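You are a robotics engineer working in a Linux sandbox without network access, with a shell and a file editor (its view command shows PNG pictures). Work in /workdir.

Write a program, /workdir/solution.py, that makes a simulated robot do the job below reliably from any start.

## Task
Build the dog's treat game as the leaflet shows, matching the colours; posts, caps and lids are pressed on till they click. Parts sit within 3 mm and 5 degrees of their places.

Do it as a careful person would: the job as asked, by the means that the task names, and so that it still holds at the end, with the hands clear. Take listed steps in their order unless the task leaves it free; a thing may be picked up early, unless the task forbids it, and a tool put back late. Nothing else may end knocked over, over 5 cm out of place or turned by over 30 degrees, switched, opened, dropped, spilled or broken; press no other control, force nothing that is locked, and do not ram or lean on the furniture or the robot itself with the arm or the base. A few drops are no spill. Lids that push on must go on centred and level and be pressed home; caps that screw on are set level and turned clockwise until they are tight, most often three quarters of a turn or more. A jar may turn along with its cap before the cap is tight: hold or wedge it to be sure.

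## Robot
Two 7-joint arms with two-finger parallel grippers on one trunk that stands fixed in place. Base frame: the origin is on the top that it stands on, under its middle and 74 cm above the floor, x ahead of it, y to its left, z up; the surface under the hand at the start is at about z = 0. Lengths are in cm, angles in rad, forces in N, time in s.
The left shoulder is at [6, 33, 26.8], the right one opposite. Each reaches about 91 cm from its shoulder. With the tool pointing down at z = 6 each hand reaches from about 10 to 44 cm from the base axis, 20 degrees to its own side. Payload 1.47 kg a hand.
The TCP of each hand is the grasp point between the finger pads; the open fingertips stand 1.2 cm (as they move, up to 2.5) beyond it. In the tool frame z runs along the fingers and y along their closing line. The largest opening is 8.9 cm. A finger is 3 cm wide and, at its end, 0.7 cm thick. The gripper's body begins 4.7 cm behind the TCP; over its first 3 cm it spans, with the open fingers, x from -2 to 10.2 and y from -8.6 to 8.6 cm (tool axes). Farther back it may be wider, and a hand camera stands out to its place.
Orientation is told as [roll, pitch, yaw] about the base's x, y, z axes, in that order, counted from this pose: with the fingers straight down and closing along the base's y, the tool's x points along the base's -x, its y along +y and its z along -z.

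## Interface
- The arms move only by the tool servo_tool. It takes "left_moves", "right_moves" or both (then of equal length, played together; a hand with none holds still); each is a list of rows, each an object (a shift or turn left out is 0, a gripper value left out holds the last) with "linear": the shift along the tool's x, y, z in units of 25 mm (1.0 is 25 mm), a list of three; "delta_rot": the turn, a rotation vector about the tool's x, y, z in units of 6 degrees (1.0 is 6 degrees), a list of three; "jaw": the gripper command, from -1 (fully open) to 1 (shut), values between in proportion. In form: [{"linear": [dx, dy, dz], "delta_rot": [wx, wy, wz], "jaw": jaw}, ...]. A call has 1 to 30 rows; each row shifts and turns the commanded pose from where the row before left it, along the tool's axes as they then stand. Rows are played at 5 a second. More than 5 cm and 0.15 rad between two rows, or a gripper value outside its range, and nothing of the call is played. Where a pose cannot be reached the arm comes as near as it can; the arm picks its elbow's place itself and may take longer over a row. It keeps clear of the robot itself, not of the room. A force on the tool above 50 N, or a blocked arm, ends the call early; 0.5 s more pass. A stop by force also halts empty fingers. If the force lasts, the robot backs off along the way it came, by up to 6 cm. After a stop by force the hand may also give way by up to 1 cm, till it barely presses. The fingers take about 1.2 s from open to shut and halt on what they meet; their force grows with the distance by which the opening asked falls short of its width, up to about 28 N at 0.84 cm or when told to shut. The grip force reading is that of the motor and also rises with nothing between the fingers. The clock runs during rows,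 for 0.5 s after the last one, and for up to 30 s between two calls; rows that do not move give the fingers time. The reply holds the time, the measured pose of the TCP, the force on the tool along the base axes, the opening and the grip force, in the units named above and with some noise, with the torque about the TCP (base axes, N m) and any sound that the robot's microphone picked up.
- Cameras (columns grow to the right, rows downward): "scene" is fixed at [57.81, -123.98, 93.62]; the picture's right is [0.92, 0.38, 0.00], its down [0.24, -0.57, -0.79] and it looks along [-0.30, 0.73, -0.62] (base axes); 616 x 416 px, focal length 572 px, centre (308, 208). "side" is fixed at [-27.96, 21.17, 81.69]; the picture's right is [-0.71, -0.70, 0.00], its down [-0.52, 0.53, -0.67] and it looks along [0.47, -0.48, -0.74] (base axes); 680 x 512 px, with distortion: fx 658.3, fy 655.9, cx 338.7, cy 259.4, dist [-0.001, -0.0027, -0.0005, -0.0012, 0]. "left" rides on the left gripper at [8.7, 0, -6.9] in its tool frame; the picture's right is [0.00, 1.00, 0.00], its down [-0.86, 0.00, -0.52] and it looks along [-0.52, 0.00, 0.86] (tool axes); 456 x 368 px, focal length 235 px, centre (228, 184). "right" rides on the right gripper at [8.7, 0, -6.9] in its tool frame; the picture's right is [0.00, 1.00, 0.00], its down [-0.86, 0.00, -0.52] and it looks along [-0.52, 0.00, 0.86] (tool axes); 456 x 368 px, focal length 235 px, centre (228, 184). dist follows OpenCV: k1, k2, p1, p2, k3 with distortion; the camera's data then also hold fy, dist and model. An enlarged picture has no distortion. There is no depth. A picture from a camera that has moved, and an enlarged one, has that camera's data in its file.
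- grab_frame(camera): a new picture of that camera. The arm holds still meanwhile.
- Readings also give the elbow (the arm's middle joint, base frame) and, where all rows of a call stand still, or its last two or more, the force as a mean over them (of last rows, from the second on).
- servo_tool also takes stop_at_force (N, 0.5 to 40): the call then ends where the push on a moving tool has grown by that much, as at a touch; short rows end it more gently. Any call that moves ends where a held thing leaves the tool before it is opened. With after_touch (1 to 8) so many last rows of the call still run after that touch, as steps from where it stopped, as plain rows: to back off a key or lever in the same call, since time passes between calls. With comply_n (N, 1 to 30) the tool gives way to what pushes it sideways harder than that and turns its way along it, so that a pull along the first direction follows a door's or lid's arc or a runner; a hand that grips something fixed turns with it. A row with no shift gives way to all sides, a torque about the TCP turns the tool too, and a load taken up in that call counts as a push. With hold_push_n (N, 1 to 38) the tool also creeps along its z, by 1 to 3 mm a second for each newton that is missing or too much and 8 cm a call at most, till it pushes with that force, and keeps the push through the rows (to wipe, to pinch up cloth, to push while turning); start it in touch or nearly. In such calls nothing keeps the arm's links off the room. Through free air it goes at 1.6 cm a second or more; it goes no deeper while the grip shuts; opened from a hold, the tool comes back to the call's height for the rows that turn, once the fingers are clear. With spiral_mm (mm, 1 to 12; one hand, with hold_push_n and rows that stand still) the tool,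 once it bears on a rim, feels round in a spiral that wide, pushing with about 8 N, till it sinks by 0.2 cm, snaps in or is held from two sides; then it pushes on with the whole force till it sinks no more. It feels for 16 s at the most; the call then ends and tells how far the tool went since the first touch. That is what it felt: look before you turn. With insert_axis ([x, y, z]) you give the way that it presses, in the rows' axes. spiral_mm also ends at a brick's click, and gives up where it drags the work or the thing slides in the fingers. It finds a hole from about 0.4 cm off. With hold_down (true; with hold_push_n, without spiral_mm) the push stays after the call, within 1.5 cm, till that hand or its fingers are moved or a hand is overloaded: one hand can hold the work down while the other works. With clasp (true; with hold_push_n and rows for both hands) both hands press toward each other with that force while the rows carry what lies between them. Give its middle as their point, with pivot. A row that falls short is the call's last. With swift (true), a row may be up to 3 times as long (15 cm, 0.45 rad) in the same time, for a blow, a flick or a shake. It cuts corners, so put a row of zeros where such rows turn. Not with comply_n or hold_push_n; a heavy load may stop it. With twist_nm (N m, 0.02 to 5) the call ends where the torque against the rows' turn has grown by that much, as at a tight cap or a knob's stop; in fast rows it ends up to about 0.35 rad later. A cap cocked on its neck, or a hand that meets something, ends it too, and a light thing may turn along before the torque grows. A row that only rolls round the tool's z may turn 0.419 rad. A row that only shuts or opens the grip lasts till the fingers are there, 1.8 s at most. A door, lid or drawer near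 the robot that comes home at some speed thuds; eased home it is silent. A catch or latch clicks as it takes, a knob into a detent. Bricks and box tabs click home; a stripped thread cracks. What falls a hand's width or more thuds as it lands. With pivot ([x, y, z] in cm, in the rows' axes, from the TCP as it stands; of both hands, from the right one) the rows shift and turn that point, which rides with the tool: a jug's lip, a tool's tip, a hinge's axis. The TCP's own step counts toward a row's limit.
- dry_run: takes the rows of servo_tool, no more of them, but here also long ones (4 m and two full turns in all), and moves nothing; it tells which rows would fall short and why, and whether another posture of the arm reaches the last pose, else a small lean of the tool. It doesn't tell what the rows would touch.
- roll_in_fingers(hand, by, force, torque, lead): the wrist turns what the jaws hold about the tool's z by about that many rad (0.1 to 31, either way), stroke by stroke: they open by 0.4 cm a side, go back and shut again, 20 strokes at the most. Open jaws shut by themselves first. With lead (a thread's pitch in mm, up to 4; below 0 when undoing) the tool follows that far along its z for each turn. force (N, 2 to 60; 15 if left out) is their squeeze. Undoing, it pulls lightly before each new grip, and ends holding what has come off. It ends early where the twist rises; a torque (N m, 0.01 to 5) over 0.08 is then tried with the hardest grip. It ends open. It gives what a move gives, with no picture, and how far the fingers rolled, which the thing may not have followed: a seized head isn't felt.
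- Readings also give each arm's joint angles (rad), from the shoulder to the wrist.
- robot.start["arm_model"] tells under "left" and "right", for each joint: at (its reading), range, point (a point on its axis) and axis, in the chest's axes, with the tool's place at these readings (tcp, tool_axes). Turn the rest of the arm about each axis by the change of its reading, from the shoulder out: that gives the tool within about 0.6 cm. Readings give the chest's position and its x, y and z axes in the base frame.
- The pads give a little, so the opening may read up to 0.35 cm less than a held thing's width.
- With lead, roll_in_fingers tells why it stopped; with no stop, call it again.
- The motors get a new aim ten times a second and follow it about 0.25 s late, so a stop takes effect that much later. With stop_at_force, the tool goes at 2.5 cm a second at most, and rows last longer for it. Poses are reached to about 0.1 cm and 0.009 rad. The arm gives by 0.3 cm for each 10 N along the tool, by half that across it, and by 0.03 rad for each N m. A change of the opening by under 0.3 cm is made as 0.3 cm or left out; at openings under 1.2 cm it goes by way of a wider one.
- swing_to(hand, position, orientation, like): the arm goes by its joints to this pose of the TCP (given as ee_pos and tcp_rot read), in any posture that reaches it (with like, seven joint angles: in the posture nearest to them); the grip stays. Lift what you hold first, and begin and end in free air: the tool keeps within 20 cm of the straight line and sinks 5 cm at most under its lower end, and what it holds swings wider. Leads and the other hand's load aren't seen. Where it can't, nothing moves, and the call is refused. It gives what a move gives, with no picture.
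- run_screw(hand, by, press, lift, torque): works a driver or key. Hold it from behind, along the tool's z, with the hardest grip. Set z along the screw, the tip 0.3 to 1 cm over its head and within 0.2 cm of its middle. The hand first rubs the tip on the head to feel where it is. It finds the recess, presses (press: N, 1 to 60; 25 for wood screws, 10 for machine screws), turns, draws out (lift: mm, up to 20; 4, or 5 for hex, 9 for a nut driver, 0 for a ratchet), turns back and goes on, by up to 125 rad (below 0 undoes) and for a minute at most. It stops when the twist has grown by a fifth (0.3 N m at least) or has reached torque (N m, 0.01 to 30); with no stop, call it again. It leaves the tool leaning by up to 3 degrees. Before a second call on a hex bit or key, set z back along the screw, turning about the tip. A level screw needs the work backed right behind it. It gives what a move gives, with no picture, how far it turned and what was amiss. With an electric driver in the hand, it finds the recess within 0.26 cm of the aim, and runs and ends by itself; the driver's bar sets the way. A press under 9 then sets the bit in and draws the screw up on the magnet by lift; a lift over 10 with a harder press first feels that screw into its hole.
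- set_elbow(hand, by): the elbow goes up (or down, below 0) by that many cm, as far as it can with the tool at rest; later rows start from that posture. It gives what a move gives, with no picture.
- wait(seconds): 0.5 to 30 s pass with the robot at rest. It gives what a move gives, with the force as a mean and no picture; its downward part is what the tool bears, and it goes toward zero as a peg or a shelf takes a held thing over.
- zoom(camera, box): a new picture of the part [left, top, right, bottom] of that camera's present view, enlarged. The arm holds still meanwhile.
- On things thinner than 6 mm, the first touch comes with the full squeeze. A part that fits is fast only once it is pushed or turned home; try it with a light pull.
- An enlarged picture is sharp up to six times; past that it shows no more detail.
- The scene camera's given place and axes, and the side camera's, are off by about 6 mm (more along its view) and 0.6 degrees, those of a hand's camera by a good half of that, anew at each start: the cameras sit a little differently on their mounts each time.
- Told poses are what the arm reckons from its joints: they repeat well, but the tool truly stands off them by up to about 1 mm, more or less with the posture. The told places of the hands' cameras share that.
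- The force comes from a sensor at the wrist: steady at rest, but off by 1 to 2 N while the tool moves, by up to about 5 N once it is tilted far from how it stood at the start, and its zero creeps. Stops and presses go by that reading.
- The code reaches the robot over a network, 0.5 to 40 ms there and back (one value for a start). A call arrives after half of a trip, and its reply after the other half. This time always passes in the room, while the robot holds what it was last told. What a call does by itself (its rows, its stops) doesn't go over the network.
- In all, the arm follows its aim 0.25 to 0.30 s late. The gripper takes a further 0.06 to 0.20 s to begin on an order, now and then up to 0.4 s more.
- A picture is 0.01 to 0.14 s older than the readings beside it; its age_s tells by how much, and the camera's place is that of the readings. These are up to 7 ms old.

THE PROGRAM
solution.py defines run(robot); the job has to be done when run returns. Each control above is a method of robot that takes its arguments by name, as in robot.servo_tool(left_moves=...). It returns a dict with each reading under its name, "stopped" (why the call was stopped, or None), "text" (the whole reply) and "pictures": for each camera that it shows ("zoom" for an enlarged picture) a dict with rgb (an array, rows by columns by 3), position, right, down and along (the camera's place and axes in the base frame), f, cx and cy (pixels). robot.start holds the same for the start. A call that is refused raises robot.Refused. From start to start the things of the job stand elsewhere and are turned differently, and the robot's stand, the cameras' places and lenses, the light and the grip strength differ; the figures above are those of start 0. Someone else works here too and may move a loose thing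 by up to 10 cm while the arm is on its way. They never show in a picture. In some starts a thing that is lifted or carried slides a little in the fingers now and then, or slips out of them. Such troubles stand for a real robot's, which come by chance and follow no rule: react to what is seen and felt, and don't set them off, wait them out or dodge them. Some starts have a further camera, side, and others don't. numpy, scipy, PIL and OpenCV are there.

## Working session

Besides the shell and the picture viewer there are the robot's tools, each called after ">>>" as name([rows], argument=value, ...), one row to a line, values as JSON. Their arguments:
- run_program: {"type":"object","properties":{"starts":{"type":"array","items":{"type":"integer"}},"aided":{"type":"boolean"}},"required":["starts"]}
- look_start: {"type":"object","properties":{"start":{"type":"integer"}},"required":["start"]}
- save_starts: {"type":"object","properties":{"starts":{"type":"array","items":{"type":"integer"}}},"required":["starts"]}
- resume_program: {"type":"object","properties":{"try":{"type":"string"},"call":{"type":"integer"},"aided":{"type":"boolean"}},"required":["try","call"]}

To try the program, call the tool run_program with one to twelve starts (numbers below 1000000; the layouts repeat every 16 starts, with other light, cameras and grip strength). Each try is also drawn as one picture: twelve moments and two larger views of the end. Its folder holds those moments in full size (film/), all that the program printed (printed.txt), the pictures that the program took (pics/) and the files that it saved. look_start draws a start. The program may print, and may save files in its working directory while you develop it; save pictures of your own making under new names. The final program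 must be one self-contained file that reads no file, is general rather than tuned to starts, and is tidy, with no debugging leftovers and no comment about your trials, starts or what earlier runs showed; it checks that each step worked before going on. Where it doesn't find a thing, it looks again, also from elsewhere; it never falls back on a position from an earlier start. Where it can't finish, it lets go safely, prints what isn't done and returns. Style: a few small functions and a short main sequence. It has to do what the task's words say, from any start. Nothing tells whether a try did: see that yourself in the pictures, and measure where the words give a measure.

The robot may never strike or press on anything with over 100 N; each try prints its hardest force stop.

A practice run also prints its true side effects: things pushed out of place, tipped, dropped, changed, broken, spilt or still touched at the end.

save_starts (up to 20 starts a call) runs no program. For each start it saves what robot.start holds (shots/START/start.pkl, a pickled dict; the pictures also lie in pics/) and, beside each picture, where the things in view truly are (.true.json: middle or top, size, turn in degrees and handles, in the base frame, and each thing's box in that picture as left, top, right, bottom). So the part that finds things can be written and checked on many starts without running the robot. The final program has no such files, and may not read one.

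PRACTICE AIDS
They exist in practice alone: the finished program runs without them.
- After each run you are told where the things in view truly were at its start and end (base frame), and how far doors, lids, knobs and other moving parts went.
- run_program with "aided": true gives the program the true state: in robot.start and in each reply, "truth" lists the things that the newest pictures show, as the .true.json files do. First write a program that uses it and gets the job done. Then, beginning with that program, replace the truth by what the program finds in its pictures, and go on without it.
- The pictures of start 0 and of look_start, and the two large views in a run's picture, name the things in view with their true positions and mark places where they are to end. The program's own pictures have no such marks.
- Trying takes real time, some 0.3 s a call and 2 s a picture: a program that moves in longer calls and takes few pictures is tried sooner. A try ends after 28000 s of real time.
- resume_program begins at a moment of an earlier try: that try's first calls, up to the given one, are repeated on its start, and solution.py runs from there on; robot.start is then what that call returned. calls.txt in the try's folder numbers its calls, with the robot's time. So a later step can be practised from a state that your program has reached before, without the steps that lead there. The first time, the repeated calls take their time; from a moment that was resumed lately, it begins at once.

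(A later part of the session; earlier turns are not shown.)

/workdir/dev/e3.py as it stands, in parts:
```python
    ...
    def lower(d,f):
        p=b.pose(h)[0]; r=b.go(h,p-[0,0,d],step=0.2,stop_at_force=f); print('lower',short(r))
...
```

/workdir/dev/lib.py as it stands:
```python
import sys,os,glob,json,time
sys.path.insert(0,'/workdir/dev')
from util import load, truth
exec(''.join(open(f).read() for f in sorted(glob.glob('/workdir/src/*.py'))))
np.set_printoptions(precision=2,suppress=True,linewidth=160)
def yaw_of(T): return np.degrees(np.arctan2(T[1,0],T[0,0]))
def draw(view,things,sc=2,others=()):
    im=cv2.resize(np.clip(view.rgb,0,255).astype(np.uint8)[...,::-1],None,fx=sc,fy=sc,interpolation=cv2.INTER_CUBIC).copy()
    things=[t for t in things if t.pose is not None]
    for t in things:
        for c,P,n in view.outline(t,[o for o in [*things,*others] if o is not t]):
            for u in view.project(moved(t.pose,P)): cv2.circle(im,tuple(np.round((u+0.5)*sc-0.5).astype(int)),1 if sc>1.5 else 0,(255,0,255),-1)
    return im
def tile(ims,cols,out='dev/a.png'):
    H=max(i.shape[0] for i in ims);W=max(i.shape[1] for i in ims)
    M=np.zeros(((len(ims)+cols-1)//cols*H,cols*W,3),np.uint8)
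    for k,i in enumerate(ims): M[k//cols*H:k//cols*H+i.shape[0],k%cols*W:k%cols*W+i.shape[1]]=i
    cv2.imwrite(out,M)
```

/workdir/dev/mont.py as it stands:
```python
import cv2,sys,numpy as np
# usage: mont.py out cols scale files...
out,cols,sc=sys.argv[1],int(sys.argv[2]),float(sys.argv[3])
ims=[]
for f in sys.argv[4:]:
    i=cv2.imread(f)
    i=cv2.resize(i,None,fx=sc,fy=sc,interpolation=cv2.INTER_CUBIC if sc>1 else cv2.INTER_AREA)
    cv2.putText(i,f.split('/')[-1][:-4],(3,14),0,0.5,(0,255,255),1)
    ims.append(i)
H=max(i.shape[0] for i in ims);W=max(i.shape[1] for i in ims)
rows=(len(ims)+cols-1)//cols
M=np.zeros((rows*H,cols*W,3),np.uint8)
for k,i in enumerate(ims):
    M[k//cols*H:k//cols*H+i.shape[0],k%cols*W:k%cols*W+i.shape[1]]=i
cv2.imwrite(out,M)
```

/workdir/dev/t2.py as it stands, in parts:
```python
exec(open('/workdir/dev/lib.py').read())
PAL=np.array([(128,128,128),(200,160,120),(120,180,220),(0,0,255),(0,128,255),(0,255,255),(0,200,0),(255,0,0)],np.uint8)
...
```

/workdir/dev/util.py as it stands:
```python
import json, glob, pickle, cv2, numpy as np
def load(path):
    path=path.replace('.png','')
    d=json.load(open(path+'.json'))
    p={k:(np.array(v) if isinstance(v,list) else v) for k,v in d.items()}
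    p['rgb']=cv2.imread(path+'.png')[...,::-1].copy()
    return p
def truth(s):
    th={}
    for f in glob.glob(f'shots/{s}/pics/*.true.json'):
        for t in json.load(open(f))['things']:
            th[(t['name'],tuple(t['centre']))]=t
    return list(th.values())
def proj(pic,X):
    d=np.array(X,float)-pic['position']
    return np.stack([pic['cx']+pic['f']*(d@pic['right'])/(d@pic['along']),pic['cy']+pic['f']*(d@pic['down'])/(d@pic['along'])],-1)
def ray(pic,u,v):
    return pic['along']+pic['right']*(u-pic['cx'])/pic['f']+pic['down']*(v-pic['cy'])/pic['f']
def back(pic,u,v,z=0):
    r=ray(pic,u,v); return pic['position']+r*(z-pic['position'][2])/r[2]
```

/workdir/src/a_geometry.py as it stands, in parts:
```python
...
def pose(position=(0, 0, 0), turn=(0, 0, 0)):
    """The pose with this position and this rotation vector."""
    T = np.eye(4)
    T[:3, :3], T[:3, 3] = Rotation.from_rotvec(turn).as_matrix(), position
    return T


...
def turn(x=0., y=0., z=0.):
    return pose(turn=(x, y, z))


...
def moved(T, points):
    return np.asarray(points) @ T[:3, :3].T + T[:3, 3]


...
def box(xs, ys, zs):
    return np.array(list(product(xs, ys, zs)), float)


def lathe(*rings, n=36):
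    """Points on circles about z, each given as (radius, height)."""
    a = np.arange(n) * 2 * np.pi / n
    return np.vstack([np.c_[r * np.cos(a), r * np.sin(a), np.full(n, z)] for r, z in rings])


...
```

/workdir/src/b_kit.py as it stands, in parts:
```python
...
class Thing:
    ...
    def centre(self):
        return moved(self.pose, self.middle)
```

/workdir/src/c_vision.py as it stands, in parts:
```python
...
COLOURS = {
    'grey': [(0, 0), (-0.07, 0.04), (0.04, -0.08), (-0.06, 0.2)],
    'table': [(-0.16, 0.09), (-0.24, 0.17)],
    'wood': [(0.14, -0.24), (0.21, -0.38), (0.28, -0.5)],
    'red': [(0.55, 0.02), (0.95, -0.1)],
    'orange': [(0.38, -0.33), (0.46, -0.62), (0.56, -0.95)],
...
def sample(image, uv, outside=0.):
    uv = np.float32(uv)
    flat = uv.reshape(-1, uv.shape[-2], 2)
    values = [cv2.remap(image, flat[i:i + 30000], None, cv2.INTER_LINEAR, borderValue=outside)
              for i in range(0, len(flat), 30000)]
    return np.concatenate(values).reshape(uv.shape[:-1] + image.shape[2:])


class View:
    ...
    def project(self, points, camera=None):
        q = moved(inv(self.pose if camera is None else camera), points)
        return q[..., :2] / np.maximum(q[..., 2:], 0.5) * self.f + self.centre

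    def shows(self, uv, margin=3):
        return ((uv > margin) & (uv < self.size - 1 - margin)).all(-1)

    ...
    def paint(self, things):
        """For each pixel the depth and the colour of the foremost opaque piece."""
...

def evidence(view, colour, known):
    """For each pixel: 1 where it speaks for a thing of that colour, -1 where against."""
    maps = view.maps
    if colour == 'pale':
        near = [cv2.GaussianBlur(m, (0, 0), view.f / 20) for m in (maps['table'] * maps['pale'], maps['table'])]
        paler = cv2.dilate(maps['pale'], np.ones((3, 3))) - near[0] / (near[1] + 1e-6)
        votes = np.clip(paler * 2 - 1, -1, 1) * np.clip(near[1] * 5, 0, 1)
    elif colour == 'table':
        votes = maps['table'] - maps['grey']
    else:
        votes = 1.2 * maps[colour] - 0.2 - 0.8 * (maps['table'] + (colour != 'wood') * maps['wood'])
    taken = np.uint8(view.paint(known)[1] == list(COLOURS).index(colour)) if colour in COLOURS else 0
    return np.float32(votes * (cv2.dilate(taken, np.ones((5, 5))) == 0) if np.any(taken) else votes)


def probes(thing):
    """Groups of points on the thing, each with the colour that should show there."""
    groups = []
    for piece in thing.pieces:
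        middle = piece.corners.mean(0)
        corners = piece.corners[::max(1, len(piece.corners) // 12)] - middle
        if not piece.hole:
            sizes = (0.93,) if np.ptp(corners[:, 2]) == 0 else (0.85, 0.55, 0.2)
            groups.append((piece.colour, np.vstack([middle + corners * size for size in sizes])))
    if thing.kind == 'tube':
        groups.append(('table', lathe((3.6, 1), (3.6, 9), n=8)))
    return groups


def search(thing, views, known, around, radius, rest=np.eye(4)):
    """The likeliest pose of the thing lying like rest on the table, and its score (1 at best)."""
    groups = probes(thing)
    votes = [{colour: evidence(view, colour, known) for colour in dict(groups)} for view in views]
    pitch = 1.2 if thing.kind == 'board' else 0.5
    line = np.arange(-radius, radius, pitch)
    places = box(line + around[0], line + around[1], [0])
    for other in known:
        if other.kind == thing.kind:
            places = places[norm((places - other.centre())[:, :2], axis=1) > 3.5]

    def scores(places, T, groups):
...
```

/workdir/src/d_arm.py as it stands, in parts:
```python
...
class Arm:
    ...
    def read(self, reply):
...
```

View /workdir/dev/a.png

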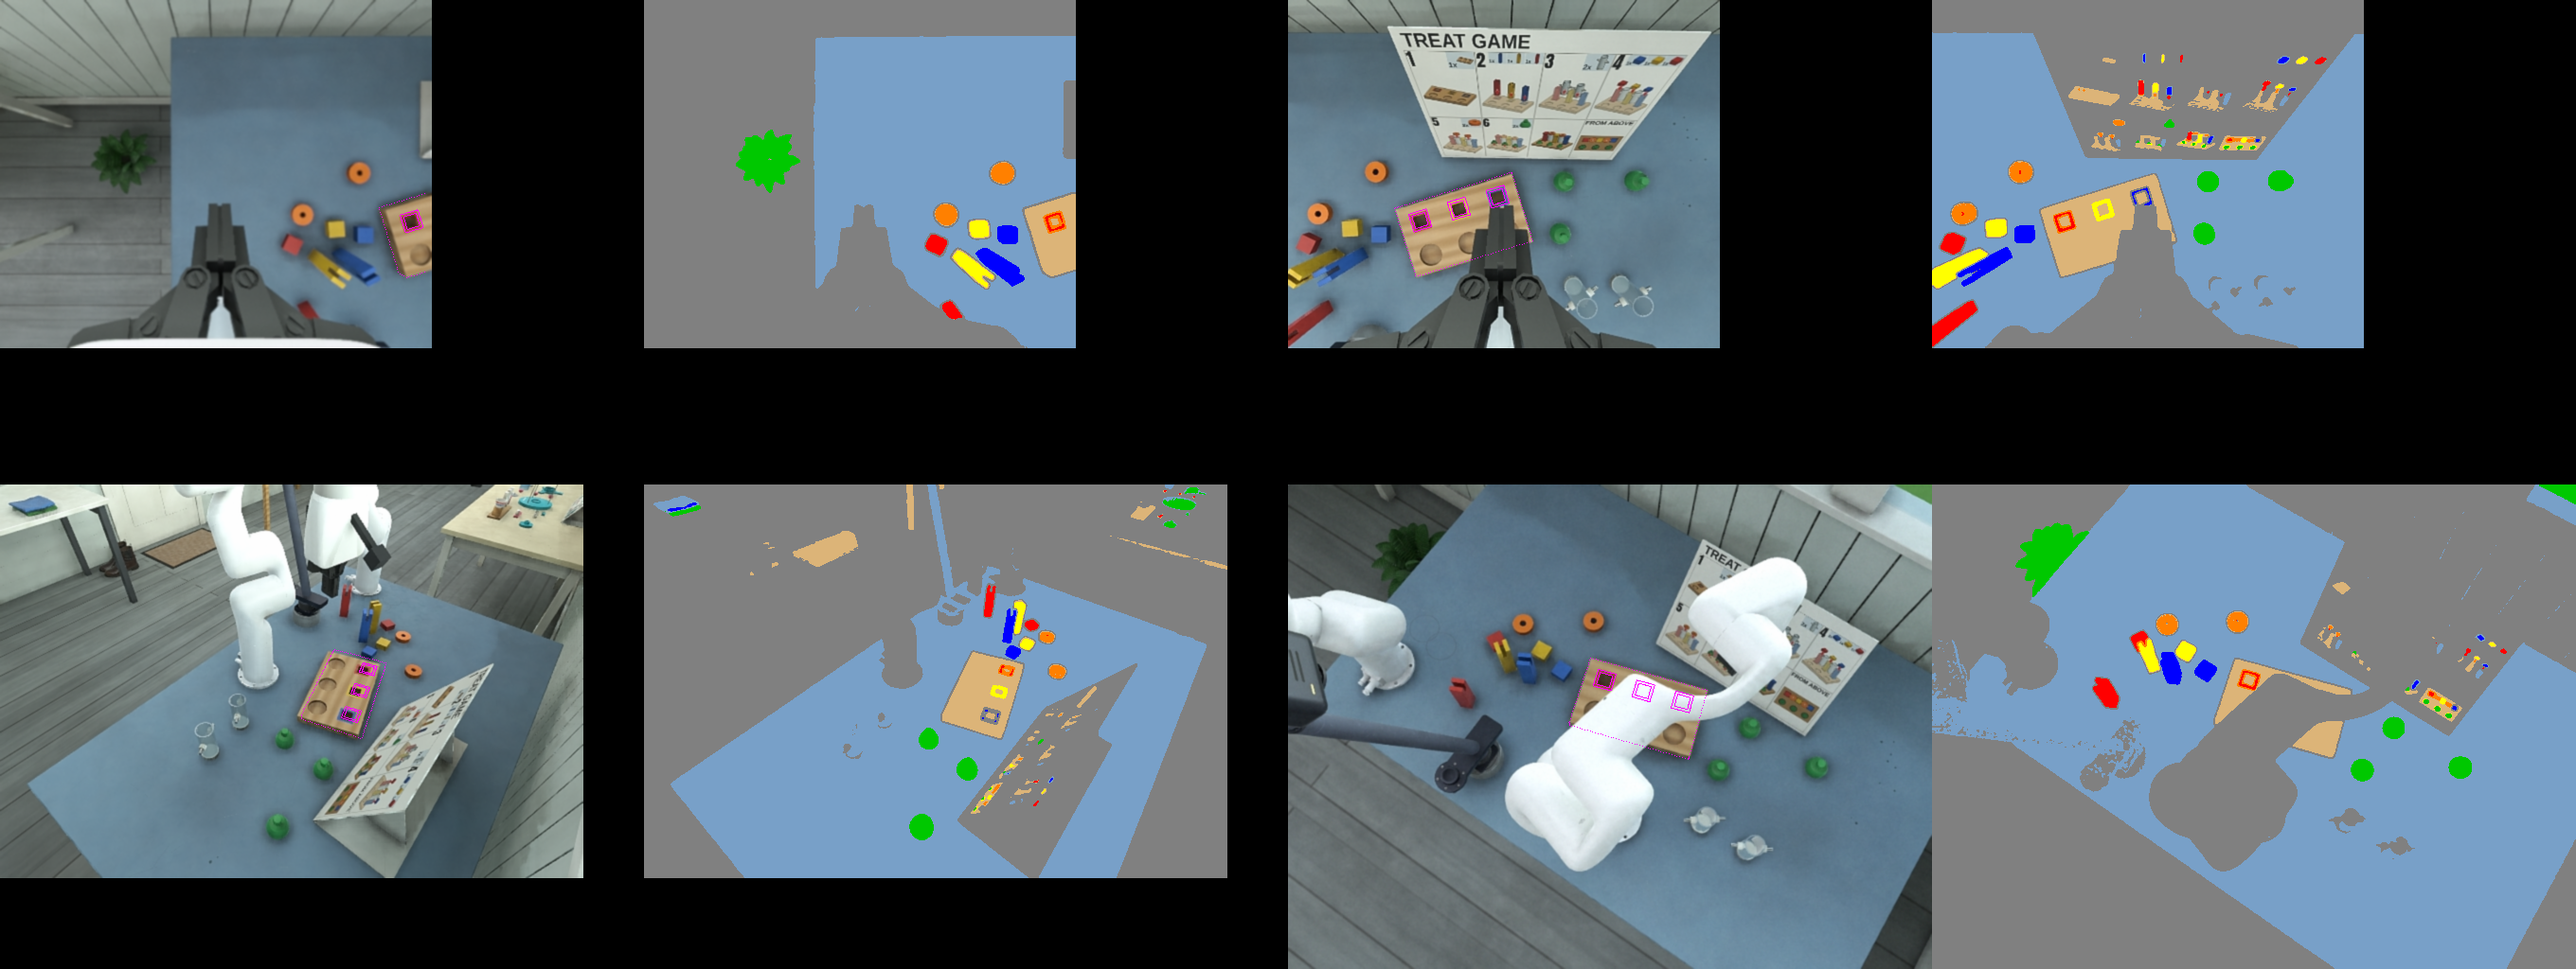

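```bash
cd /workdir && python3 - <<'E'
s=open('src/c_vision.py').read()
i=s.index('def evidence(')
s=s[:i]+'''def evidence(view, colour, known):
    """For each pixel: 1 where it speaks for a thing of that colour, -1 where against."""
    maps = view.maps
    if colour == 'pale':
        size = int(view.f / 14) | 1
        level, table = (cv2.GaussianBlur(m, (0, 0), size * 0.7) for m in (maps['table'] * maps['pale'], maps['table']))
        paler = np.maximum(maps['pale'] - level / (table + 1e-6), 0)
        thin = cv2.dilate(cv2.morphologyEx(paler, cv2.MORPH_TOPHAT, np.ones((size, size))), np.ones((3, 3)))
        return np.clip(thin * 2 - 0.5, -0.5, 1) * np.clip(table * 4 - 0.6, 0, 1)
    votes = 1.2 * maps[colour] - 0.2 - 0.8 * (maps['table'] + (colour != 'wood') * maps['wood'])
    taken = np.uint8(view.paint(known)[1] == list(COLOURS).index(colour))
    return np.float32(votes * (cv2.dilate(taken, np.ones((5, 5))) == 0))


def probes(thing):
    """Groups of points on the thing: the colour that should show, the points, and how to sum them up."""
    if thing.kind == 'tube':
        return [('pale', lathe((2.07, 10), n=14), np.mean), ('pale', lathe((1.5, 0.5), n=8), np.mean),
                ('pale', box((-3.8, -2.9, -2.4, 2.4, 2.9, 3.8), [0], [6.5]), np.mean)]
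    groups = []
    for piece in thing.pieces:
        middle = piece.corners.mean(0)
        corners = piece.corners[::max(1, len(piece.corners) // 12)] - middle
        points = np.vstack([middle + corners * size for size in (0.85, 0.55, 0.2)])
        if piece.colour == thing.colour:
            groups += [(piece.colour, points, np.mean)] * (3 if thing.kind == 'board' else 1)
        elif not piece.hole:
            groups.append((piece.colour, middle + lathe((1.2, 0), (1.9, 0), (2.6, 0), n=8), np.max))
    return groups


def search(thing, views, known, around, radius, rest=np.eye(4)):
    """The likeliest pose of the thing lying like rest on the table, and its score (1 at best)."""
    groups = probes(thing)
    votes = [{colour: evidence(view, colour, known) for colour in {group[0] for group in groups}} for view in views]
    line = np.arange(-radius, radius, 1.2 if thing.kind == 'board' else 0.5)
    places = box(line + around[0], line + around[1], [0])
    for other in known:
        if other.kind == thing.kind:
            places = places[norm((places - other.centre())[:, :2], axis=1) > 3.5]

    def scores(places, T, groups):
        total, weight = 0., 0.6
        for view, vote in zip(views, votes):
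            for colour, points, sum_up in groups:
                total += sum_up(sample(vote[colour], view.project(places[:, None] + moved(T, points))), 1) / len(groups)
            weight += view.shows(view.project(places + moved(T, thing.middle)))
        return total / weight

    colour, points, _ = groups[0]
    if thing.kind != 'tube':
        points = points.mean(0) + (points - points.mean(0))[::3] * 0.5
    places = places[np.argsort(-scores(places, rest, [(colour, points, np.mean)]))[:300]]
    symmetry = SYMMETRY[thing.kind] if rest[2, 2] > 0.9 else 1
    turns = [turn(z=yaw) @ rest for yaw in np.arange(0, 2 * np.pi / symmetry, np.pi / 18)] if symmetry else [rest]
    table = np.array([scores(places, T, groups) for T in turns])
    i, j = np.unravel_index(np.argmax(table), table.shape)
    return pose(places[j]) @ turns[i], table[i, j]
'''
open('src/c_vision.py','w').write(s)
E
(python3 dev/t1.py 1 3 4 5 6 7 > /tmp/o1 2>&1 &  python3 dev/t1.py 8 9 10 11 12 2 > /tmp/o2 2>&1; wait); cat /tmp/o1 /tmp/o2
```

```text
1 board:0.59/0.00 e=0.9,3 board:0.59/0.95 e=0.4,0 board:0.59/0.98 e=0.1,1 E=[ 0.26 -0.42 -0.03] [-0.18 -0.34 -0.58]
    redpost:0.64/0.78 e=0.4,3 yellowpost:0.64/0.60 e=0.4,-3 bluepost:0.82/0.92 e=0.2,-0 redcap:0.76/0.97 e=0.3,-0 yellowcap:0.77/0.85 e=0.3,1 bluecap:0.88/0.90 e=0.3,1 orangelid:0.84/0.89 e=0.2,0 orangelid:0.80/0.89 e=0.3,0 greencup:0.93/0.98 e=0.1,0 greencup:0.87/0.98 e=0.1,0 greencup:0.83/0.91 e=0.0,0 tube:0.78/0.79 e=0.2,1 tube:0.73/0.81 e=0.4,-1 20.1
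3 board:0.74/0.00 e=1.2,-2 board:0.74/0.95 e=0.4,0 board:0.74/0.96 e=0.1,-0 E=[ 0.21 -0.12  0.46] [-0.22  0.18  0.47]
    redpost:0.71/0.97 e=0.2,-5 yellowpost:0.87/0.46 e=1.0,-40 bluepost:0.79/0.87 e=0.2,-4 redcap:0.79/0.86 e=0.2,2 yellowcap:0.70/0.85 e=0.2,-1 bluecap:0.85/0.92 e=0.1,-1 orangelid:0.69/0.93 e=0.1,0 orangelid:0.55/0.94 e=0.1,0 greencup:0.86/0.85 e=0.3,0 greencup:0.85/0.89 e=0.1,0 greencup:0.79/0.94 e=0.2,0 tube:0.56/0.67 e=0.0,3 tube:0.31/0.41 e=0.2,3 15.6
4 board:0.66/0.00 e=0.4,1 board:0.66/0.92 e=0.2,-0 board:0.66/0.97 e=0.1,0 E=[0.17 0.31 0.29] [ 0.22  0.01 -0.14]
    redpost:0.76/0.84 e=0.2,3 yellowpost:0.70/0.76 e=0.0,-0 bluepost:0.63/0.62 e=0.0,0 redcap:0.79/0.79 e=0.3,0 yellowcap:0.62/0.64 e=0.3,3 bluecap:0.82/0.77 e=0.1,-2 orangelid:0.95/0.76 e=0.0,0 orangelid:0.83/0.78 e=0.0,0 greencup:0.87/0.97 e=0.0,0 greencup:0.83/0.98 e=0.1,0 greencup:0.83/0.91 e=0.0,0 tube:0.67/0.71 e=0.1,0 tube:0.61/0.62 e=0.1,1 22.6
5 board:0.79/0.00 e=1.1,-1 board:0.79/0.94 e=0.6,0 board:0.79/0.97 e=0.1,-0 E=[ 0.61 -0.2  -0.27] [-0.03 -0.    0.28]
    redpost:0.56/0.58 e=0.6,-4 yellowpost:0.68/0.59 e=0.2,-7 bluepost:0.84/0.64 e=0.2,3 redcap:0.76/0.72 e=0.0,1 yellowcap:0.72/0.73 e=0.1,1 bluecap:0.84/0.64 e=0.0,0 orangelid:0.84/0.59 e=0.0,0 orangelid:0.78/0.67 e=0.3,0 greencup:0.93/0.99 e=0.1,0 greencup:0.83/0.99 e=0.1,0 greencup:0.83/0.98 e=0.1,0 tube:0.72/0.74 e=0.1,1 tube:0.71/0.70 e=0.1,1 16.7
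6 board:0.78/0.00 e=1.9,3 board:0.78/0.97 e=0.1,-0 board:0.78/0.98 e=0.0,-1 E=[ 0.02 -0.1  -0.17] [-0.07  0.1   0.55]
    redpost:0.70/0.85 e=0.1,-2 yellowpost:0.83/0.89 e=0.1,3 bluepost:0.40/0.51 e=0.2,-2 redcap:0.82/0.89 e=0.3,0 yellowcap:0.77/0.71 e=0.2,-1 bluecap:0.80/0.88 e=0.2,-1 orangelid:0.92/0.81 e=0.2,0 orangelid:0.84/0.82 e=0.1,0 greencup:0.87/0.98 e=0.1,0 greencup:0.85/0.98 e=0.1,0 greencup:0.70/0.85 e=0.1,0 tube:0.78/0.76 e=0.1,0 tube:0.36/0.26 e=51.5,-42 14.9
7 board:0.69/0.00 e=0.2,-7 board:0.69/0.92 e=0.2,-1 board:0.69/0.97 e=0.0,-0 E=[-0.19 -0.01  0.01] [ 0.17  0.08 -0.34]
    redpost:0.58/0.61 e=0.9,3 yellowpost:0.69/0.72 e=0.8,-4 bluepost:0.75/0.62 e=1.0,12 redcap:0.73/0.63 e=0.8,-3 yellowcap:0.75/0.58 e=0.2,-2 bluecap:0.72/0.55 e=0.2,-0 orangelid:0.80/0.63 e=0.5,0 orangelid:0.78/0.68 e=0.8,0 greencup:0.83/0.95 e=0.1,0 greencup:0.83/0.98 e=0.1,0 greencup:0.83/0.95 e=0.2,0 tube:0.79/0.71 e=0.2,-0 tube:0.53/0.47 e=0.1,-1 13.4
8 board:0.81/0.00 e=0.7,2 board:0.81/0.94 e=0.7,0 board:0.81/0.97 e=0.1,0 E=[-0.17 -0.26  0.4 ] [ 0.45 -0.2   0.12]
    redpost:0.91/0.93 e=0.0,-6 yellowpost:0.70/0.68 e=0.1,8 bluepost:0.96/0.97 e=0.0,-5 redcap:0.81/0.98 e=0.0,-0 yellowcap:0.70/0.87 e=0.1,0 bluecap:0.89/0.93 e=0.1,1 orangelid:0.84/0.90 e=0.0,0 orangelid:0.82/0.92 e=0.1,0 greencup:0.89/0.98 e=0.1,0 greencup:0.86/0.98 e=0.1,0 greencup:0.85/0.99 e=0.1,0 tube:0.49/0.55 e=0.4,4 tube:0.43/0.67 e=0.3,-0 19.2
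9 board:0.73/0.00 e=0.9,-5 board:0.73/0.94 e=0.4,-0 board:0.73/0.98 e=0.1,0 E=[-0.05  0.05  0.48] [-0.29 -0.09 -0.59]
    redpost:0.78/0.57 e=0.3,2 yellowpost:0.71/0.74 e=0.8,4 bluepost:0.76/0.59 e=0.8,2 redcap:0.73/0.71 e=0.9,1 yellowcap:0.71/0.66 e=0.8,3 bluecap:0.74/0.72 e=0.7,0 orangelid:0.90/0.70 e=0.6,0 orangelid:0.81/0.61 e=0.3,0 greencup:0.94/0.98 e=0.3,0 greencup:0.83/0.98 e=0.0,0 greencup:0.83/0.95 e=0.3,0 tube:0.69/0.68 e=0.3,1 tube:0.64/0.67 e=0.3,1 16.2
10 board:0.75/0.00 e=1.2,1 board:0.75/0.93 e=0.3,0 board:0.75/0.96 e=0.0,1 E=[-0.07  0.07 -0.09] [ 0.29 -0.22 -0.4 ]
    redpost:0.85/0.93 e=0.2,4 yellowpost:0.49/0.51 e=0.3,-1 bluepost:0.84/0.94 e=0.3,-2 redcap:0.83/0.99 e=0.3,-0 yellowcap:0.83/0.82 e=0.3,0 bluecap:0.68/0.83 e=0.2,2 orangelid:0.84/0.87 e=0.2,0 orangelid:0.83/0.90 e=0.3,0 greencup:0.82/0.98 e=0.2,0 greencup:0.82/0.97 e=0.3,0 greencup:0.65/0.80 e=0.1,0 tube:0.63/0.69 e=0.2,-1 tube:0.45/0.55 e=0.2,1 22.6
11 board:0.80/0.00 e=0.8,-2 board:0.80/0.97 e=0.6,0 board:0.80/0.98 e=0.1,0 E=[ 0.01 -0.2  -0.49] [ 0.15  0.42 -0.11]
    redpost:0.81/0.85 e=0.4,-5 yellowpost:0.72/0.87 e=0.5,1 bluepost:0.89/0.88 e=0.4,-2 redcap:0.77/0.76 e=0.3,-4 yellowcap:0.71/0.72 e=0.1,1 bluecap:0.84/0.72 e=0.2,-0 orangelid:0.89/0.72 e=0.6,0 orangelid:0.82/0.72 e=0.6,0 greencup:0.83/0.96 e=0.2,0 greencup:0.83/0.99 e=0.2,0 greencup:0.82/0.99 e=0.1,0 tube:0.73/0.70 e=0.1,0 tube:0.65/0.71 e=0.1,0 16.8
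12 board:0.71/0.00 e=2.3,-11 board:0.71/0.94 e=0.5,0 board:0.71/0.98 e=0.1,0 E=[ 0.24 -0.16 -0.36] [ 0.32 -0.6   0.03]
    redpost:0.83/0.83 e=0.0,-1 yellowpost:0.80/0.80 e=0.3,-1 bluepost:0.85/0.81 e=0.2,0 redcap:0.85/0.91 e=0.3,1 yellowcap:0.76/0.87 e=0.1,-1 bluecap:0.87/0.80 e=0.1,0 orangelid:0.82/0.85 e=0.1,0 orangelid:0.73/0.92 e=0.1,0 greencup:0.83/0.98 e=0.1,0 greencup:0.81/0.98 e=0.1,0 greencup:0.77/0.91 e=0.1,0 tube:0.70/0.74 e=0.0,0 tube:0.67/0.66 e=0.1,-0 15.9
2 board:0.55/0.00 e=0.6,3 board:0.55/0.94 e=0.2,-0 board:0.55/0.97 e=0.0,0 E=[ 0.   -0.13 -0.06] [ 0.12  0.11 -0.39]
    redpost:0.80/0.97 e=0.1,3 yellowpost:0.77/0.87 e=0.0,4 bluepost:0.47/0.64 e=0.0,2 redcap:0.81/1.00 e=0.1,1 yellowcap:0.82/0.96 e=0.2,-1 bluecap:0.75/0.96 e=0.1,1 orangelid:0.79/0.87 e=0.1,0 orangelid:0.77/0.93 e=0.2,0 greencup:0.83/0.95 e=0.2,0 greencup:0.83/0.91 e=0.2,0 greencup:0.83/0.98 e=0.2,0 tube:0.75/0.74 e=0.1,0 tube:0.55/0.55 e=0.1,1 14.6
```

```bash
cd /workdir && cat >> dev/t1.py <<'E'
    if len(sys.argv)==2:
        tile([draw(v,known,1) for v in views]+[cv2.cvtColor(np.uint8((evidence(v,'pale',known)+0.5)*170),cv2.COLOR_GRAY2BGR) for v in views],5)
E
python3 dev/t1.py 6 | tail -c 100; python3 - <<'E'
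import sys; sys.path.insert(0,'/workdir/dev')
from util import truth
print([t for t in truth(6) if 'tube' in t['name']])
E
```

```text
:0.85/0.98 e=0.1,0 greencup:0.70/0.85 e=0.1,0 tube:0.78/0.76 e=0.1,0 tube:0.36/0.26 e=51.5,-42 14.5
[{'name': 'treat tube', 'centre': [10.1, -46.7, 5.0], 'size': [9.0, 4.4, 10.0], 'yaw': -74.0, 'tilt': 0, 'foot_top_z': [0.0, 10.0]}, {'name': 'treat tube', 'centre': [15.4, -63.3, 5.0], 'size': [9.0, 4.4, 10.0], 'yaw': -104.0, 'tilt': 0, 'foot_top_z': [0.0, 10.0]}]
```

View /workdir/dev/a.png

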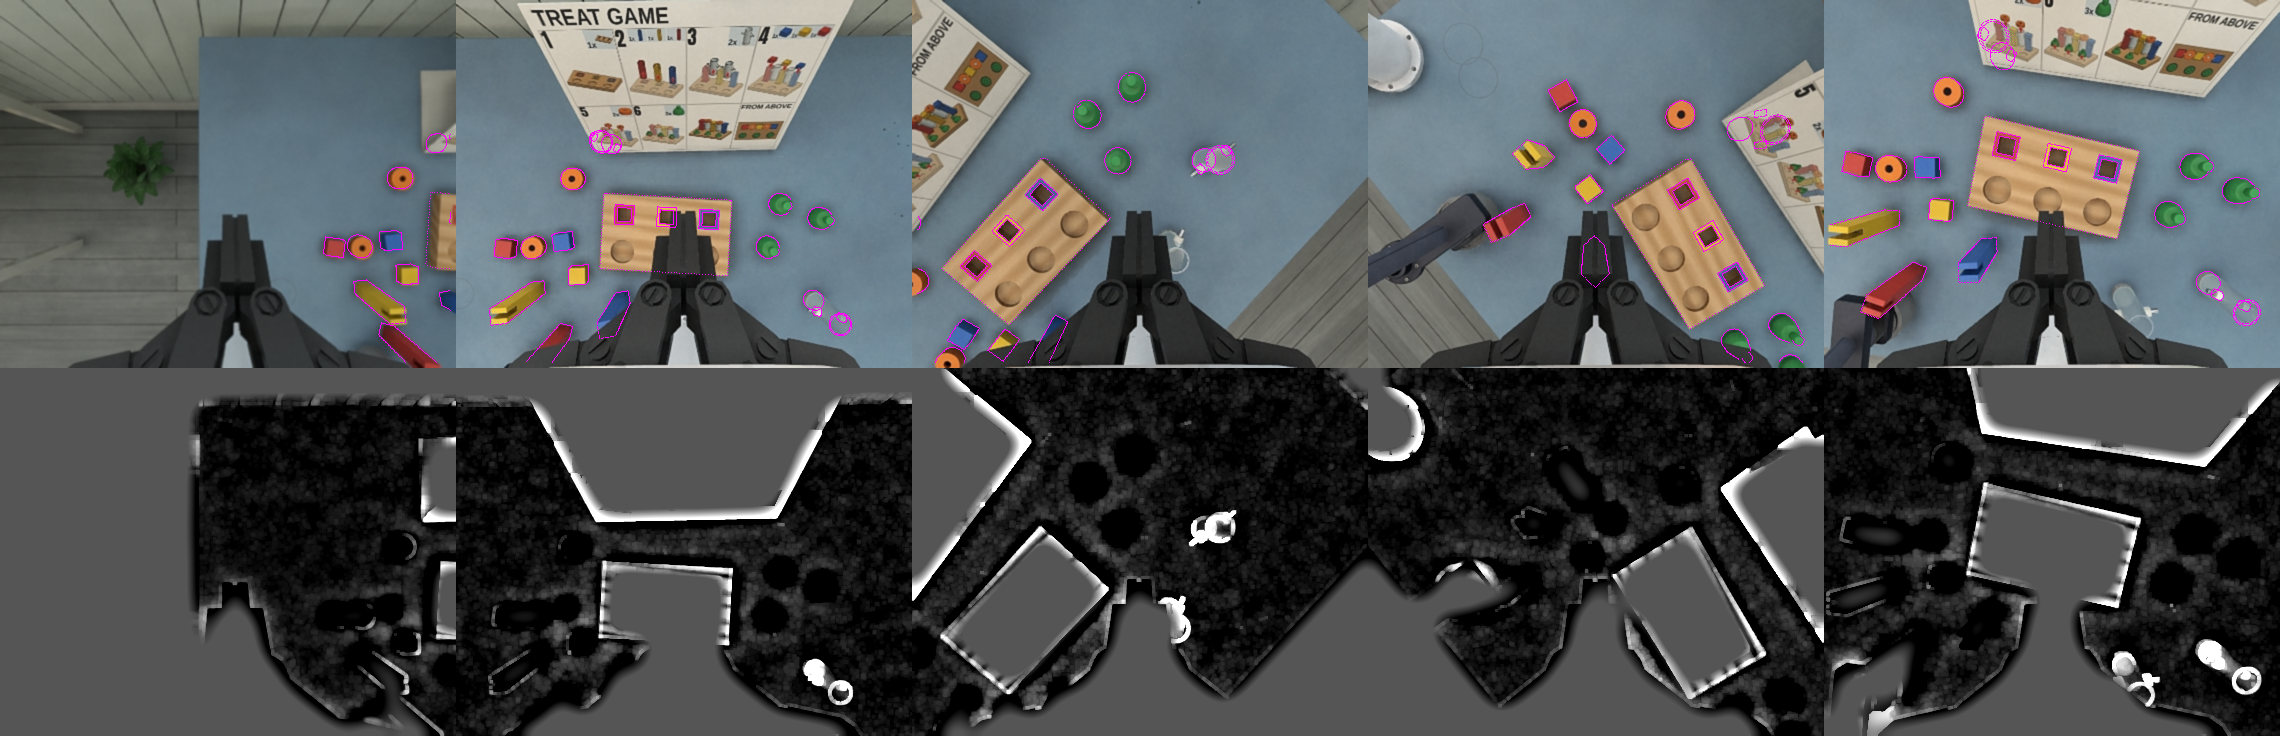

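```bash
cd /workdir && ls runs/006_start0/pics/*.png | tr '\n' ' '; cat dev/e3.py | head -70; python3 dev/mont.py dev/a.png 5 1 $(ls runs/006_start0/pics/*right.png | grep -v /000_ | head -15)
```

```text
runs/006_start0/pics/000_left.png runs/006_start0/pics/000_right.png runs/006_start0/pics/000_scene.png runs/006_start0/pics/000_side.png runs/006_start0/pics/019_right.png runs/006_start0/pics/029_right.png runs/006_start0/pics/031_scene.png runs/006_start0/pics/044_right.png runs/006_start0/pics/050_right.png runs/006_start0/pics/052_scene.png runs/006_start0/pics/066_right.png runs/006_start0/pics/072_right.png runs/006_start0/pics/074_scene.png runs/006_start0/pics/087_right.png runs/006_start0/pics/092_right.png runs/006_start0/pics/094_scene.png runs/006_start0/pics/107_right.png runs/006_start0/pics/111_right.png runs/006_start0/pics/113_scene.png runs/006_start0/pics/126_right.png runs/006_start0/pics/134_right.png runs/006_start0/pics/136_scene.png runs/006_start0/pics/148_right.png runs/006_start0/pics/154_right.png runs/006_start0/pics/156_scene.png runs/006_start0/pics/168_right.png runs/006_start0/pics/174_right.png runs/006_start0/pics/176_scene.png runs/006_start0/pics/187_right.png runs/006_start0/pics/195_right.png runs/006_start0/pics/197_scene.png runs/006_start0/pics/209_right.png runs/006_start0/pics/215_right.png runs/006_start0/pics/217_scene.png runs/006_start0/pics/229_right.png runs/006_start0/pics/233_right.png runs/006_start0/pics/235_scene.png runs/006_start0/pics/246_right.png runs/006_start0/pics/251_right.png runs/006_start0/pics/253_scene.png runs/006_start0/pics/264_right.png runs/006_start0/pics/269_right.png runs/006_start0/pics/271_scene.png def short(r,h='right'):
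    extra=[l for l in r['text'].split('\n') if not l.startswith(('left','right','chest','time_s'))]
    return f"t={r['time_s']} p={r[h+'_ee_pos']} F={r[h+'_force']} M={r[h+'_moment']} gap={r[h+'_finger_gap']} g={r[h+'_grasp_force']} stop={r['stopped']} {extra}"
def jawv(gap): return 1-2*gap/8.89
def run(robot):
    b = B(robot); h='right'
    T = {}
    for t in robot.start['truth']: T.setdefault(t['name'],[]).append(t)
    b.go('left', [46,-5,32]); b.arc('left', [40,38,35], np.pi/2)
    b.go(h,[7,-73,30])
    c=np.array([27.24,-27.06]); by=np.radians(-90.7)
    def bp(x,y,z): return np.r_[c+rz(by)[:2,:2]@[x,y],z]
    def tell(name):
        r=robot.grab_frame(camera='scene')
        print('   TRUTH',[(t['name'],t['centre'],t['yaw'],t['tilt'],t['foot_top_z']) for t in r['truth'] if t['name'] in (name,'treat game board')])
    def pick(t,yaw,z,gap):
        p=np.array(t['centre'])
        b.jaw(h,jawv(gap)); b.arc(h,[p[0],p[1],29],yaw); b.go(h,[p[0],p[1],z+5],down(yaw)); b.go(h,[p[0],p[1],z],down(yaw),step=1); r=b.go(h,[p[0],p[1],z],down(yaw))
        r=b.jaw(h,1); print('grip',t['name'],short(r)); r=b.go(h,[p[0],p[1],29]); print('lift',short(r))
    def over(p,yaw):
        b.arc(h,[p[0],p[1],29],yaw); b.go(h,p,down(yaw),step=2); r=b.go(h,p,down(yaw)); print('over',short(r)); robot.grab_frame(camera=h)
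    def lower(d,f):
        p=b.pose(h)[0]; r=b.go(h,p-[0,0,d],step=0.2,stop_at_force=f); print('lower',short(r))
    def push(f,**k):
        r=b.upd(robot.servo_tool(right_moves=[{}]*10,hold_push_n=f,**k)); print('push',f,k,short(r))
    def leave(gap,name):
        r=b.jaw(h,jawv(gap)); print('open',short(r)); p=b.pose(h)[0]; b.go(h,p+[0,0,6],step=1.5); robot.grab_frame(camera=h); b.go(h,[p[0],p[1],29]); tell(name)
    for name,x,off in (('yellow post',0,0),('blue post',9.6,0.1),('red post',-9.6,0.2)):
        t=T[name][0]; pick(t,np.radians(t['yaw']),11.5,5)
        over(bp(x+off,4,11.5+2.7+1),by)
        lower(3.2,6); 
        if name=='yellow post':
            lower(2,15); lower(2,25); lower(2,38)
        else: push(30,spiral_mm=4)
        leave(5,name)
    for t,x in zip(T['treat tube'],(-4.8,4.8)):
        pick(t,np.radians(t['yaw'])+np.pi,10,6.5)
        over(bp(x,4,10+12.7-6.1+1),by+np.pi); lower(4.5,4); leave(6.5,'treat tube')
    for name,x,off in (('yellow post cap',0,0),('blue post cap',9.6,0.1),('red post cap',-9.6,0.2)):
        t=T[name][0]; pick(t,np.radians(t['yaw']),2.65,6)
        over(bp(x+off,4,2.65+12.7+1),by)
        lower(3.2,6); 
        if name=='yellow post cap':
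            lower(2,15); lower(2,25); lower(2,38)
        else: push(30,spiral_mm=4)
        leave(6,name)
    for t,x in zip(T['orange lid'],(-4.8,4.8)):
        pick(t,by,2.5,7)
        over(bp(x,4,2.5+14.05+1),by)
        lower(3.2,6); 
        if x<0:
            lower(2,15); lower(2,25); lower(2,38)
        else: push(30,spiral_mm=4)
        leave(7,'orange lid')
    for t,x in zip(T['green cup'],(-9.6,0,9.6)):
        pick(t,np.pi,5.8,4)
        over(bp(x,-4.2,5.8+2.7+1),by+np.pi); lower(2,4); leave(4,'green cup')
```

View /workdir/dev/a.png

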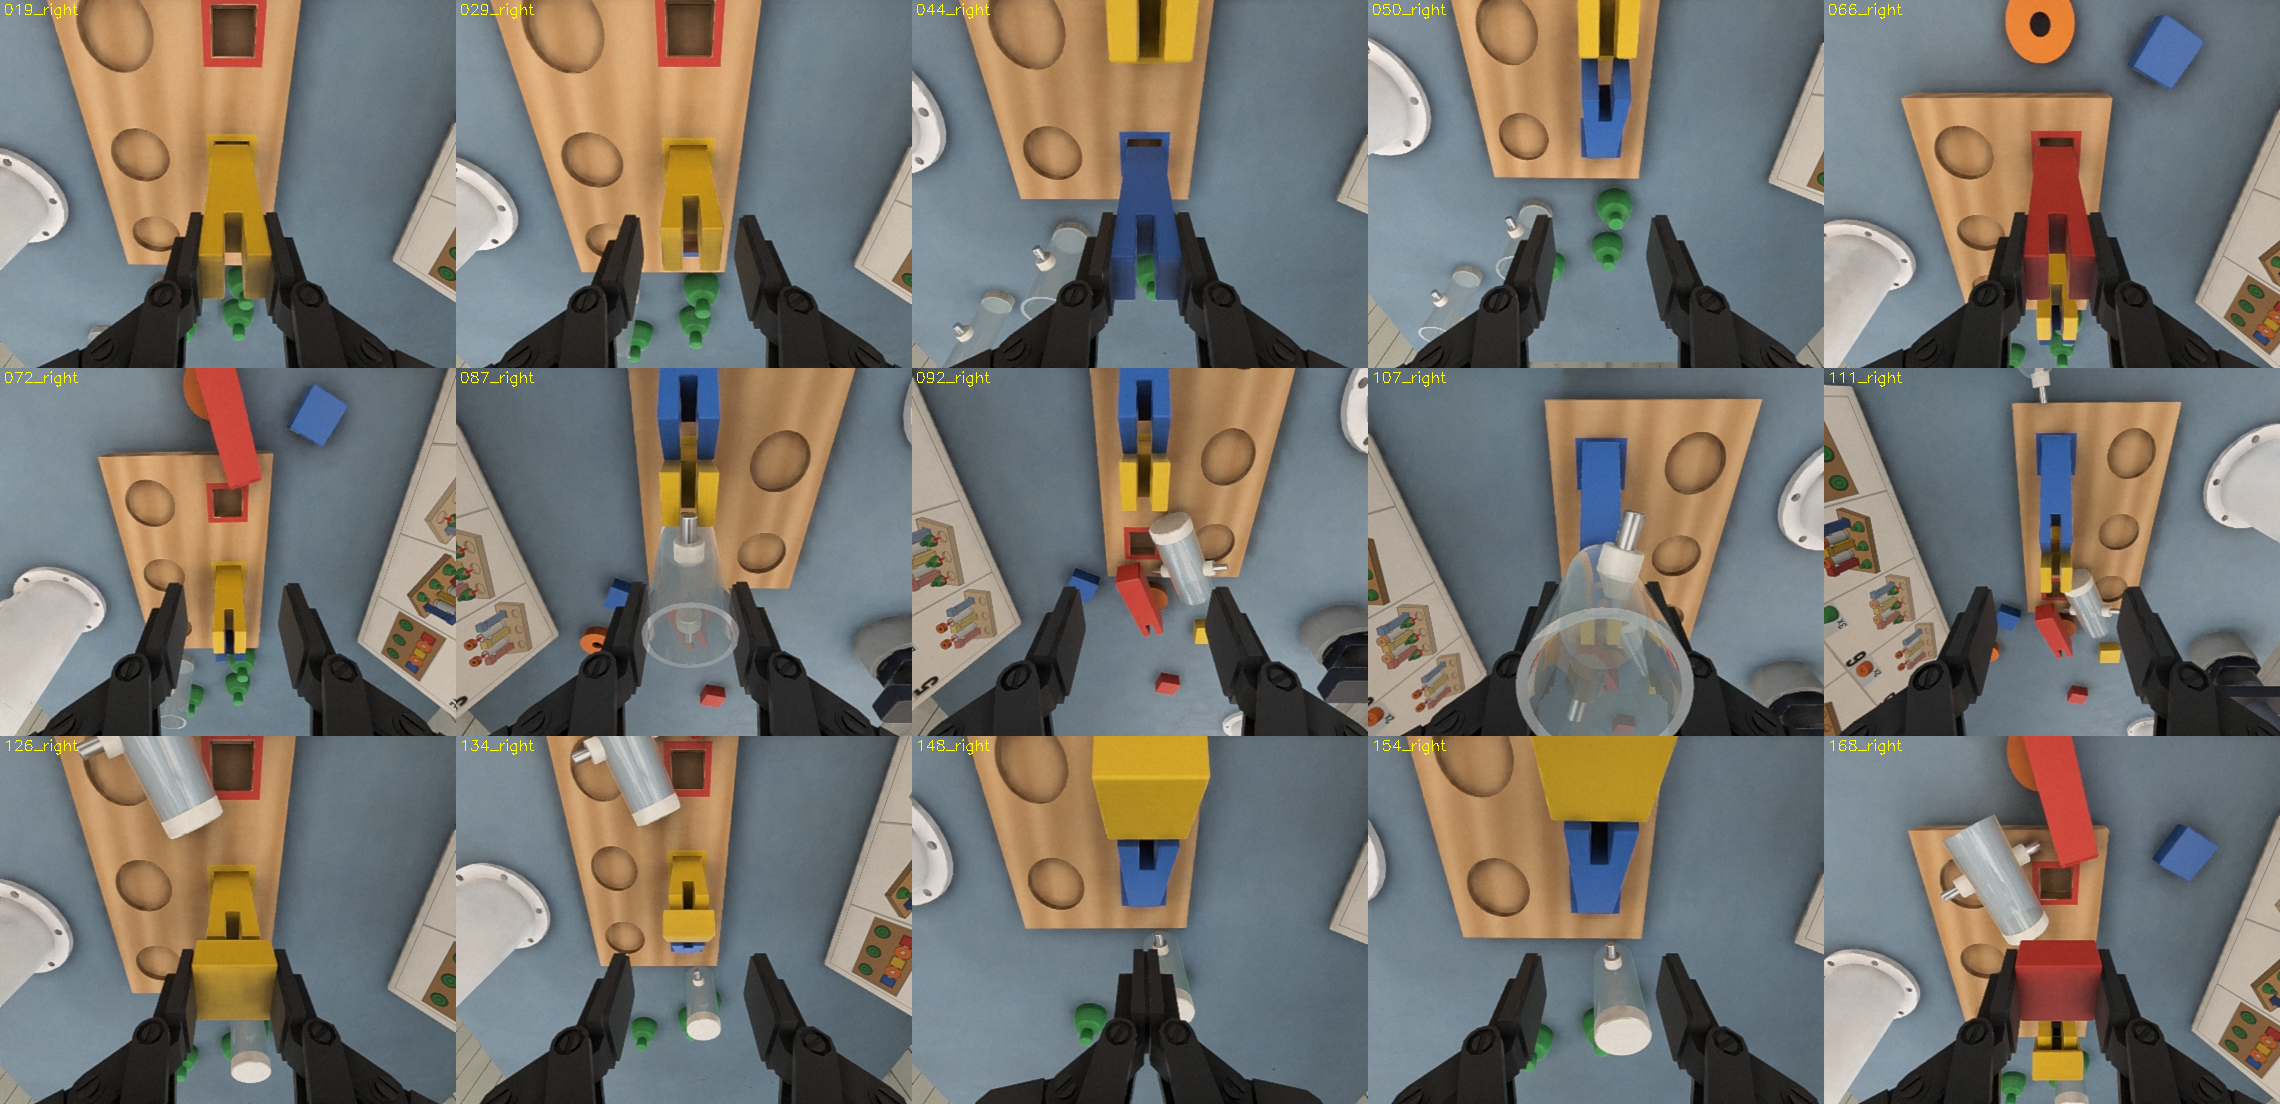

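```bash
cd /workdir && cat > dev/t3.py <<'E'
exec(open('/workdir/dev/lib.py').read())
for s in range(16):
    tr=truth(s); L=[t for t in tr if 'leaflet' in t['name'].lower() or t['size'][0]>35]
    parts=[t for t in tr if any(k in t['name'] for k in ('post','lid','cup','tube'))]
    b=[t for t in tr if 'board' in t['name']][0]
    def rel(o,t): return moved(inv(pose([*o['centre'][:2],0],(0,0,np.radians(o['yaw'])))),t['centre'])[:2]
    def dist(o,t): return norm(np.maximum(abs(rel(o,t))-np.array(o['size'][:2])/2,0))
    out=f"{s} n={len(parts)} "
    if L:
        l=L[0]; t=min(parts,key=lambda t:dist(l,t)); out+=f"leaf{l['size']} {t['name']} {dist(l,t):.1f} {rel(l,t)} "
    t=min(parts,key=lambda t:dist(b,t)); out+=f"| board {t['name']} {dist(b,t):.1f} "
    pr=min(((norm(np.subtract(p['centre'],q['centre'])[:2]),p['name'],q['name']) for p in parts for q in parts if p is not q)); out+=f"| {pr[0]:.1f} {pr[1]}/{pr[2]}"
    t=min(parts,key=lambda t:min(np.hypot(t['centre'][0]-6,abs(t['centre'][1])-33),99)); c=t['centre']; az=np.degrees(np.arctan2(c[1]-33*np.sign(c[1]),c[0]-6))
    out+=f" | {t['name']} r={np.hypot(c[0]-6,abs(c[1])-33):.1f} rel={(t['yaw']-az+90)%180-90:.0f}"
    print(out)
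E
python3 dev/t3.py; cat runs/010_start1/pics/034_zoom.json | head -c 600
```

```text
0 n=13 leaf[42.0, 19.3, 26.5] orange lid 6.2 [-22.26 -15.73] | board orange lid 5.0 | 6.3 blue post/red post | treat tube r=22.5 rel=-30
1 n=13 | board blue post cap 6.0 | 5.9 blue post/yellow post | treat tube r=19.6 rel=9
2 n=13 leaf[42.0, 19.3, 26.5] green cup 14.6 [ 35.35 -12.18] | board orange lid 5.7 | 6.7 red post cap/yellow post cap | treat tube r=15.5 rel=-40
3 n=13 leaf[42.0, 19.3, 26.5] orange lid 8.3 [-28.23 -13.8 ] | board blue post cap 5.8 | 6.6 yellow post/yellow post cap | treat tube r=13.6 rel=61
4 n=13 leaf[42.0, 19.3, 26.5] orange lid 8.0 [-27.3  -14.64] | board blue post cap 5.5 | 5.2 blue post/yellow post | treat tube r=20.1 rel=-42
5 n=13 leaf[42.0, 19.3, 26.5] green cup 12.7 [ 11.24 -22.33] | board blue post cap 4.7 | 7.2 blue post cap/orange lid | treat tube r=18.6 rel=-63
6 n=13 leaf[42.0, 19.3, 26.5] orange lid 8.3 [-26.68 -15.64] | board yellow post cap 5.8 | 6.3 orange lid/red post cap | treat tube r=14.3 rel=-1
7 n=13 leaf[42.0, 19.3, 26.5] orange lid 9.3 [-25.4  -17.85] | board blue post 4.7 | 8.0 blue post/blue post cap | treat tube r=18.4 rel=-41
8 n=13 leaf[42.0, 19.3, 26.5] orange lid 8.5 [-17.97 -18.16] | board blue post cap 6.0 | 7.4 blue post/yellow post | treat tube r=17.8 rel=-21
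9 n=13 leaf[42.0, 19.3, 26.5] orange lid 7.5 [-25.2 -15.9] | board blue post 5.8 | 5.5 red post/yellow post | treat tube r=20.6 rel=-9
10 n=13 leaf[42.0, 19.3, 26.5] orange lid 11.8 [-19.9  -21.48] | board green cup 6.4 | 7.1 blue post/yellow post | treat tube r=18.5 rel=-22
11 n=13 leaf[42.0, 19.3, 26.5] orange lid 11.5 [-31.75 -13.59] | board blue post cap 6.4 | 7.4 blue post/blue post cap | treat tube r=22.5 rel=-24
12 n=13 leaf[42.0, 19.3, 26.5] green cup 9.4 [ 25.46 -17.94] | board green cup 8.1 | 7.6 blue post/red post | treat tube r=22.0 rel=-54
13 n=13 leaf[42.0, 19.3, 26.5] orange lid 7.7 [-28.71  -9.32] | board yellow post cap 4.2 | 7.7 blue post/yellow post | blue post r=18.2 rel=31
14 n=13 leaf[42.0, 19.3, 26.5] yellow post cap 8.6 [-27.99 -14.6 ] | board blue post 4.6 | 5.8 blue post/yellow post | treat tube r=18.9 rel=-2
15 n=13 leaf[42.0, 19.3, 26.5] orange lid 6.4 [-26.24 -13.34] | board yellow post 6.8 | 6.3 blue post cap/yellow post cap | treat tube r=22.1 rel=-57
{"position": [34.14, -31.61, 28.84], "right": [-0.9072, -0.4206, 0.0079], "down": [-0.3573, 0.7805, 0.5129], "along": [-0.2219, 0.4626, -0.8584], "f": 469.4, "cx": 228.0, "cy": 328.0, "age_s": 0.122}
```

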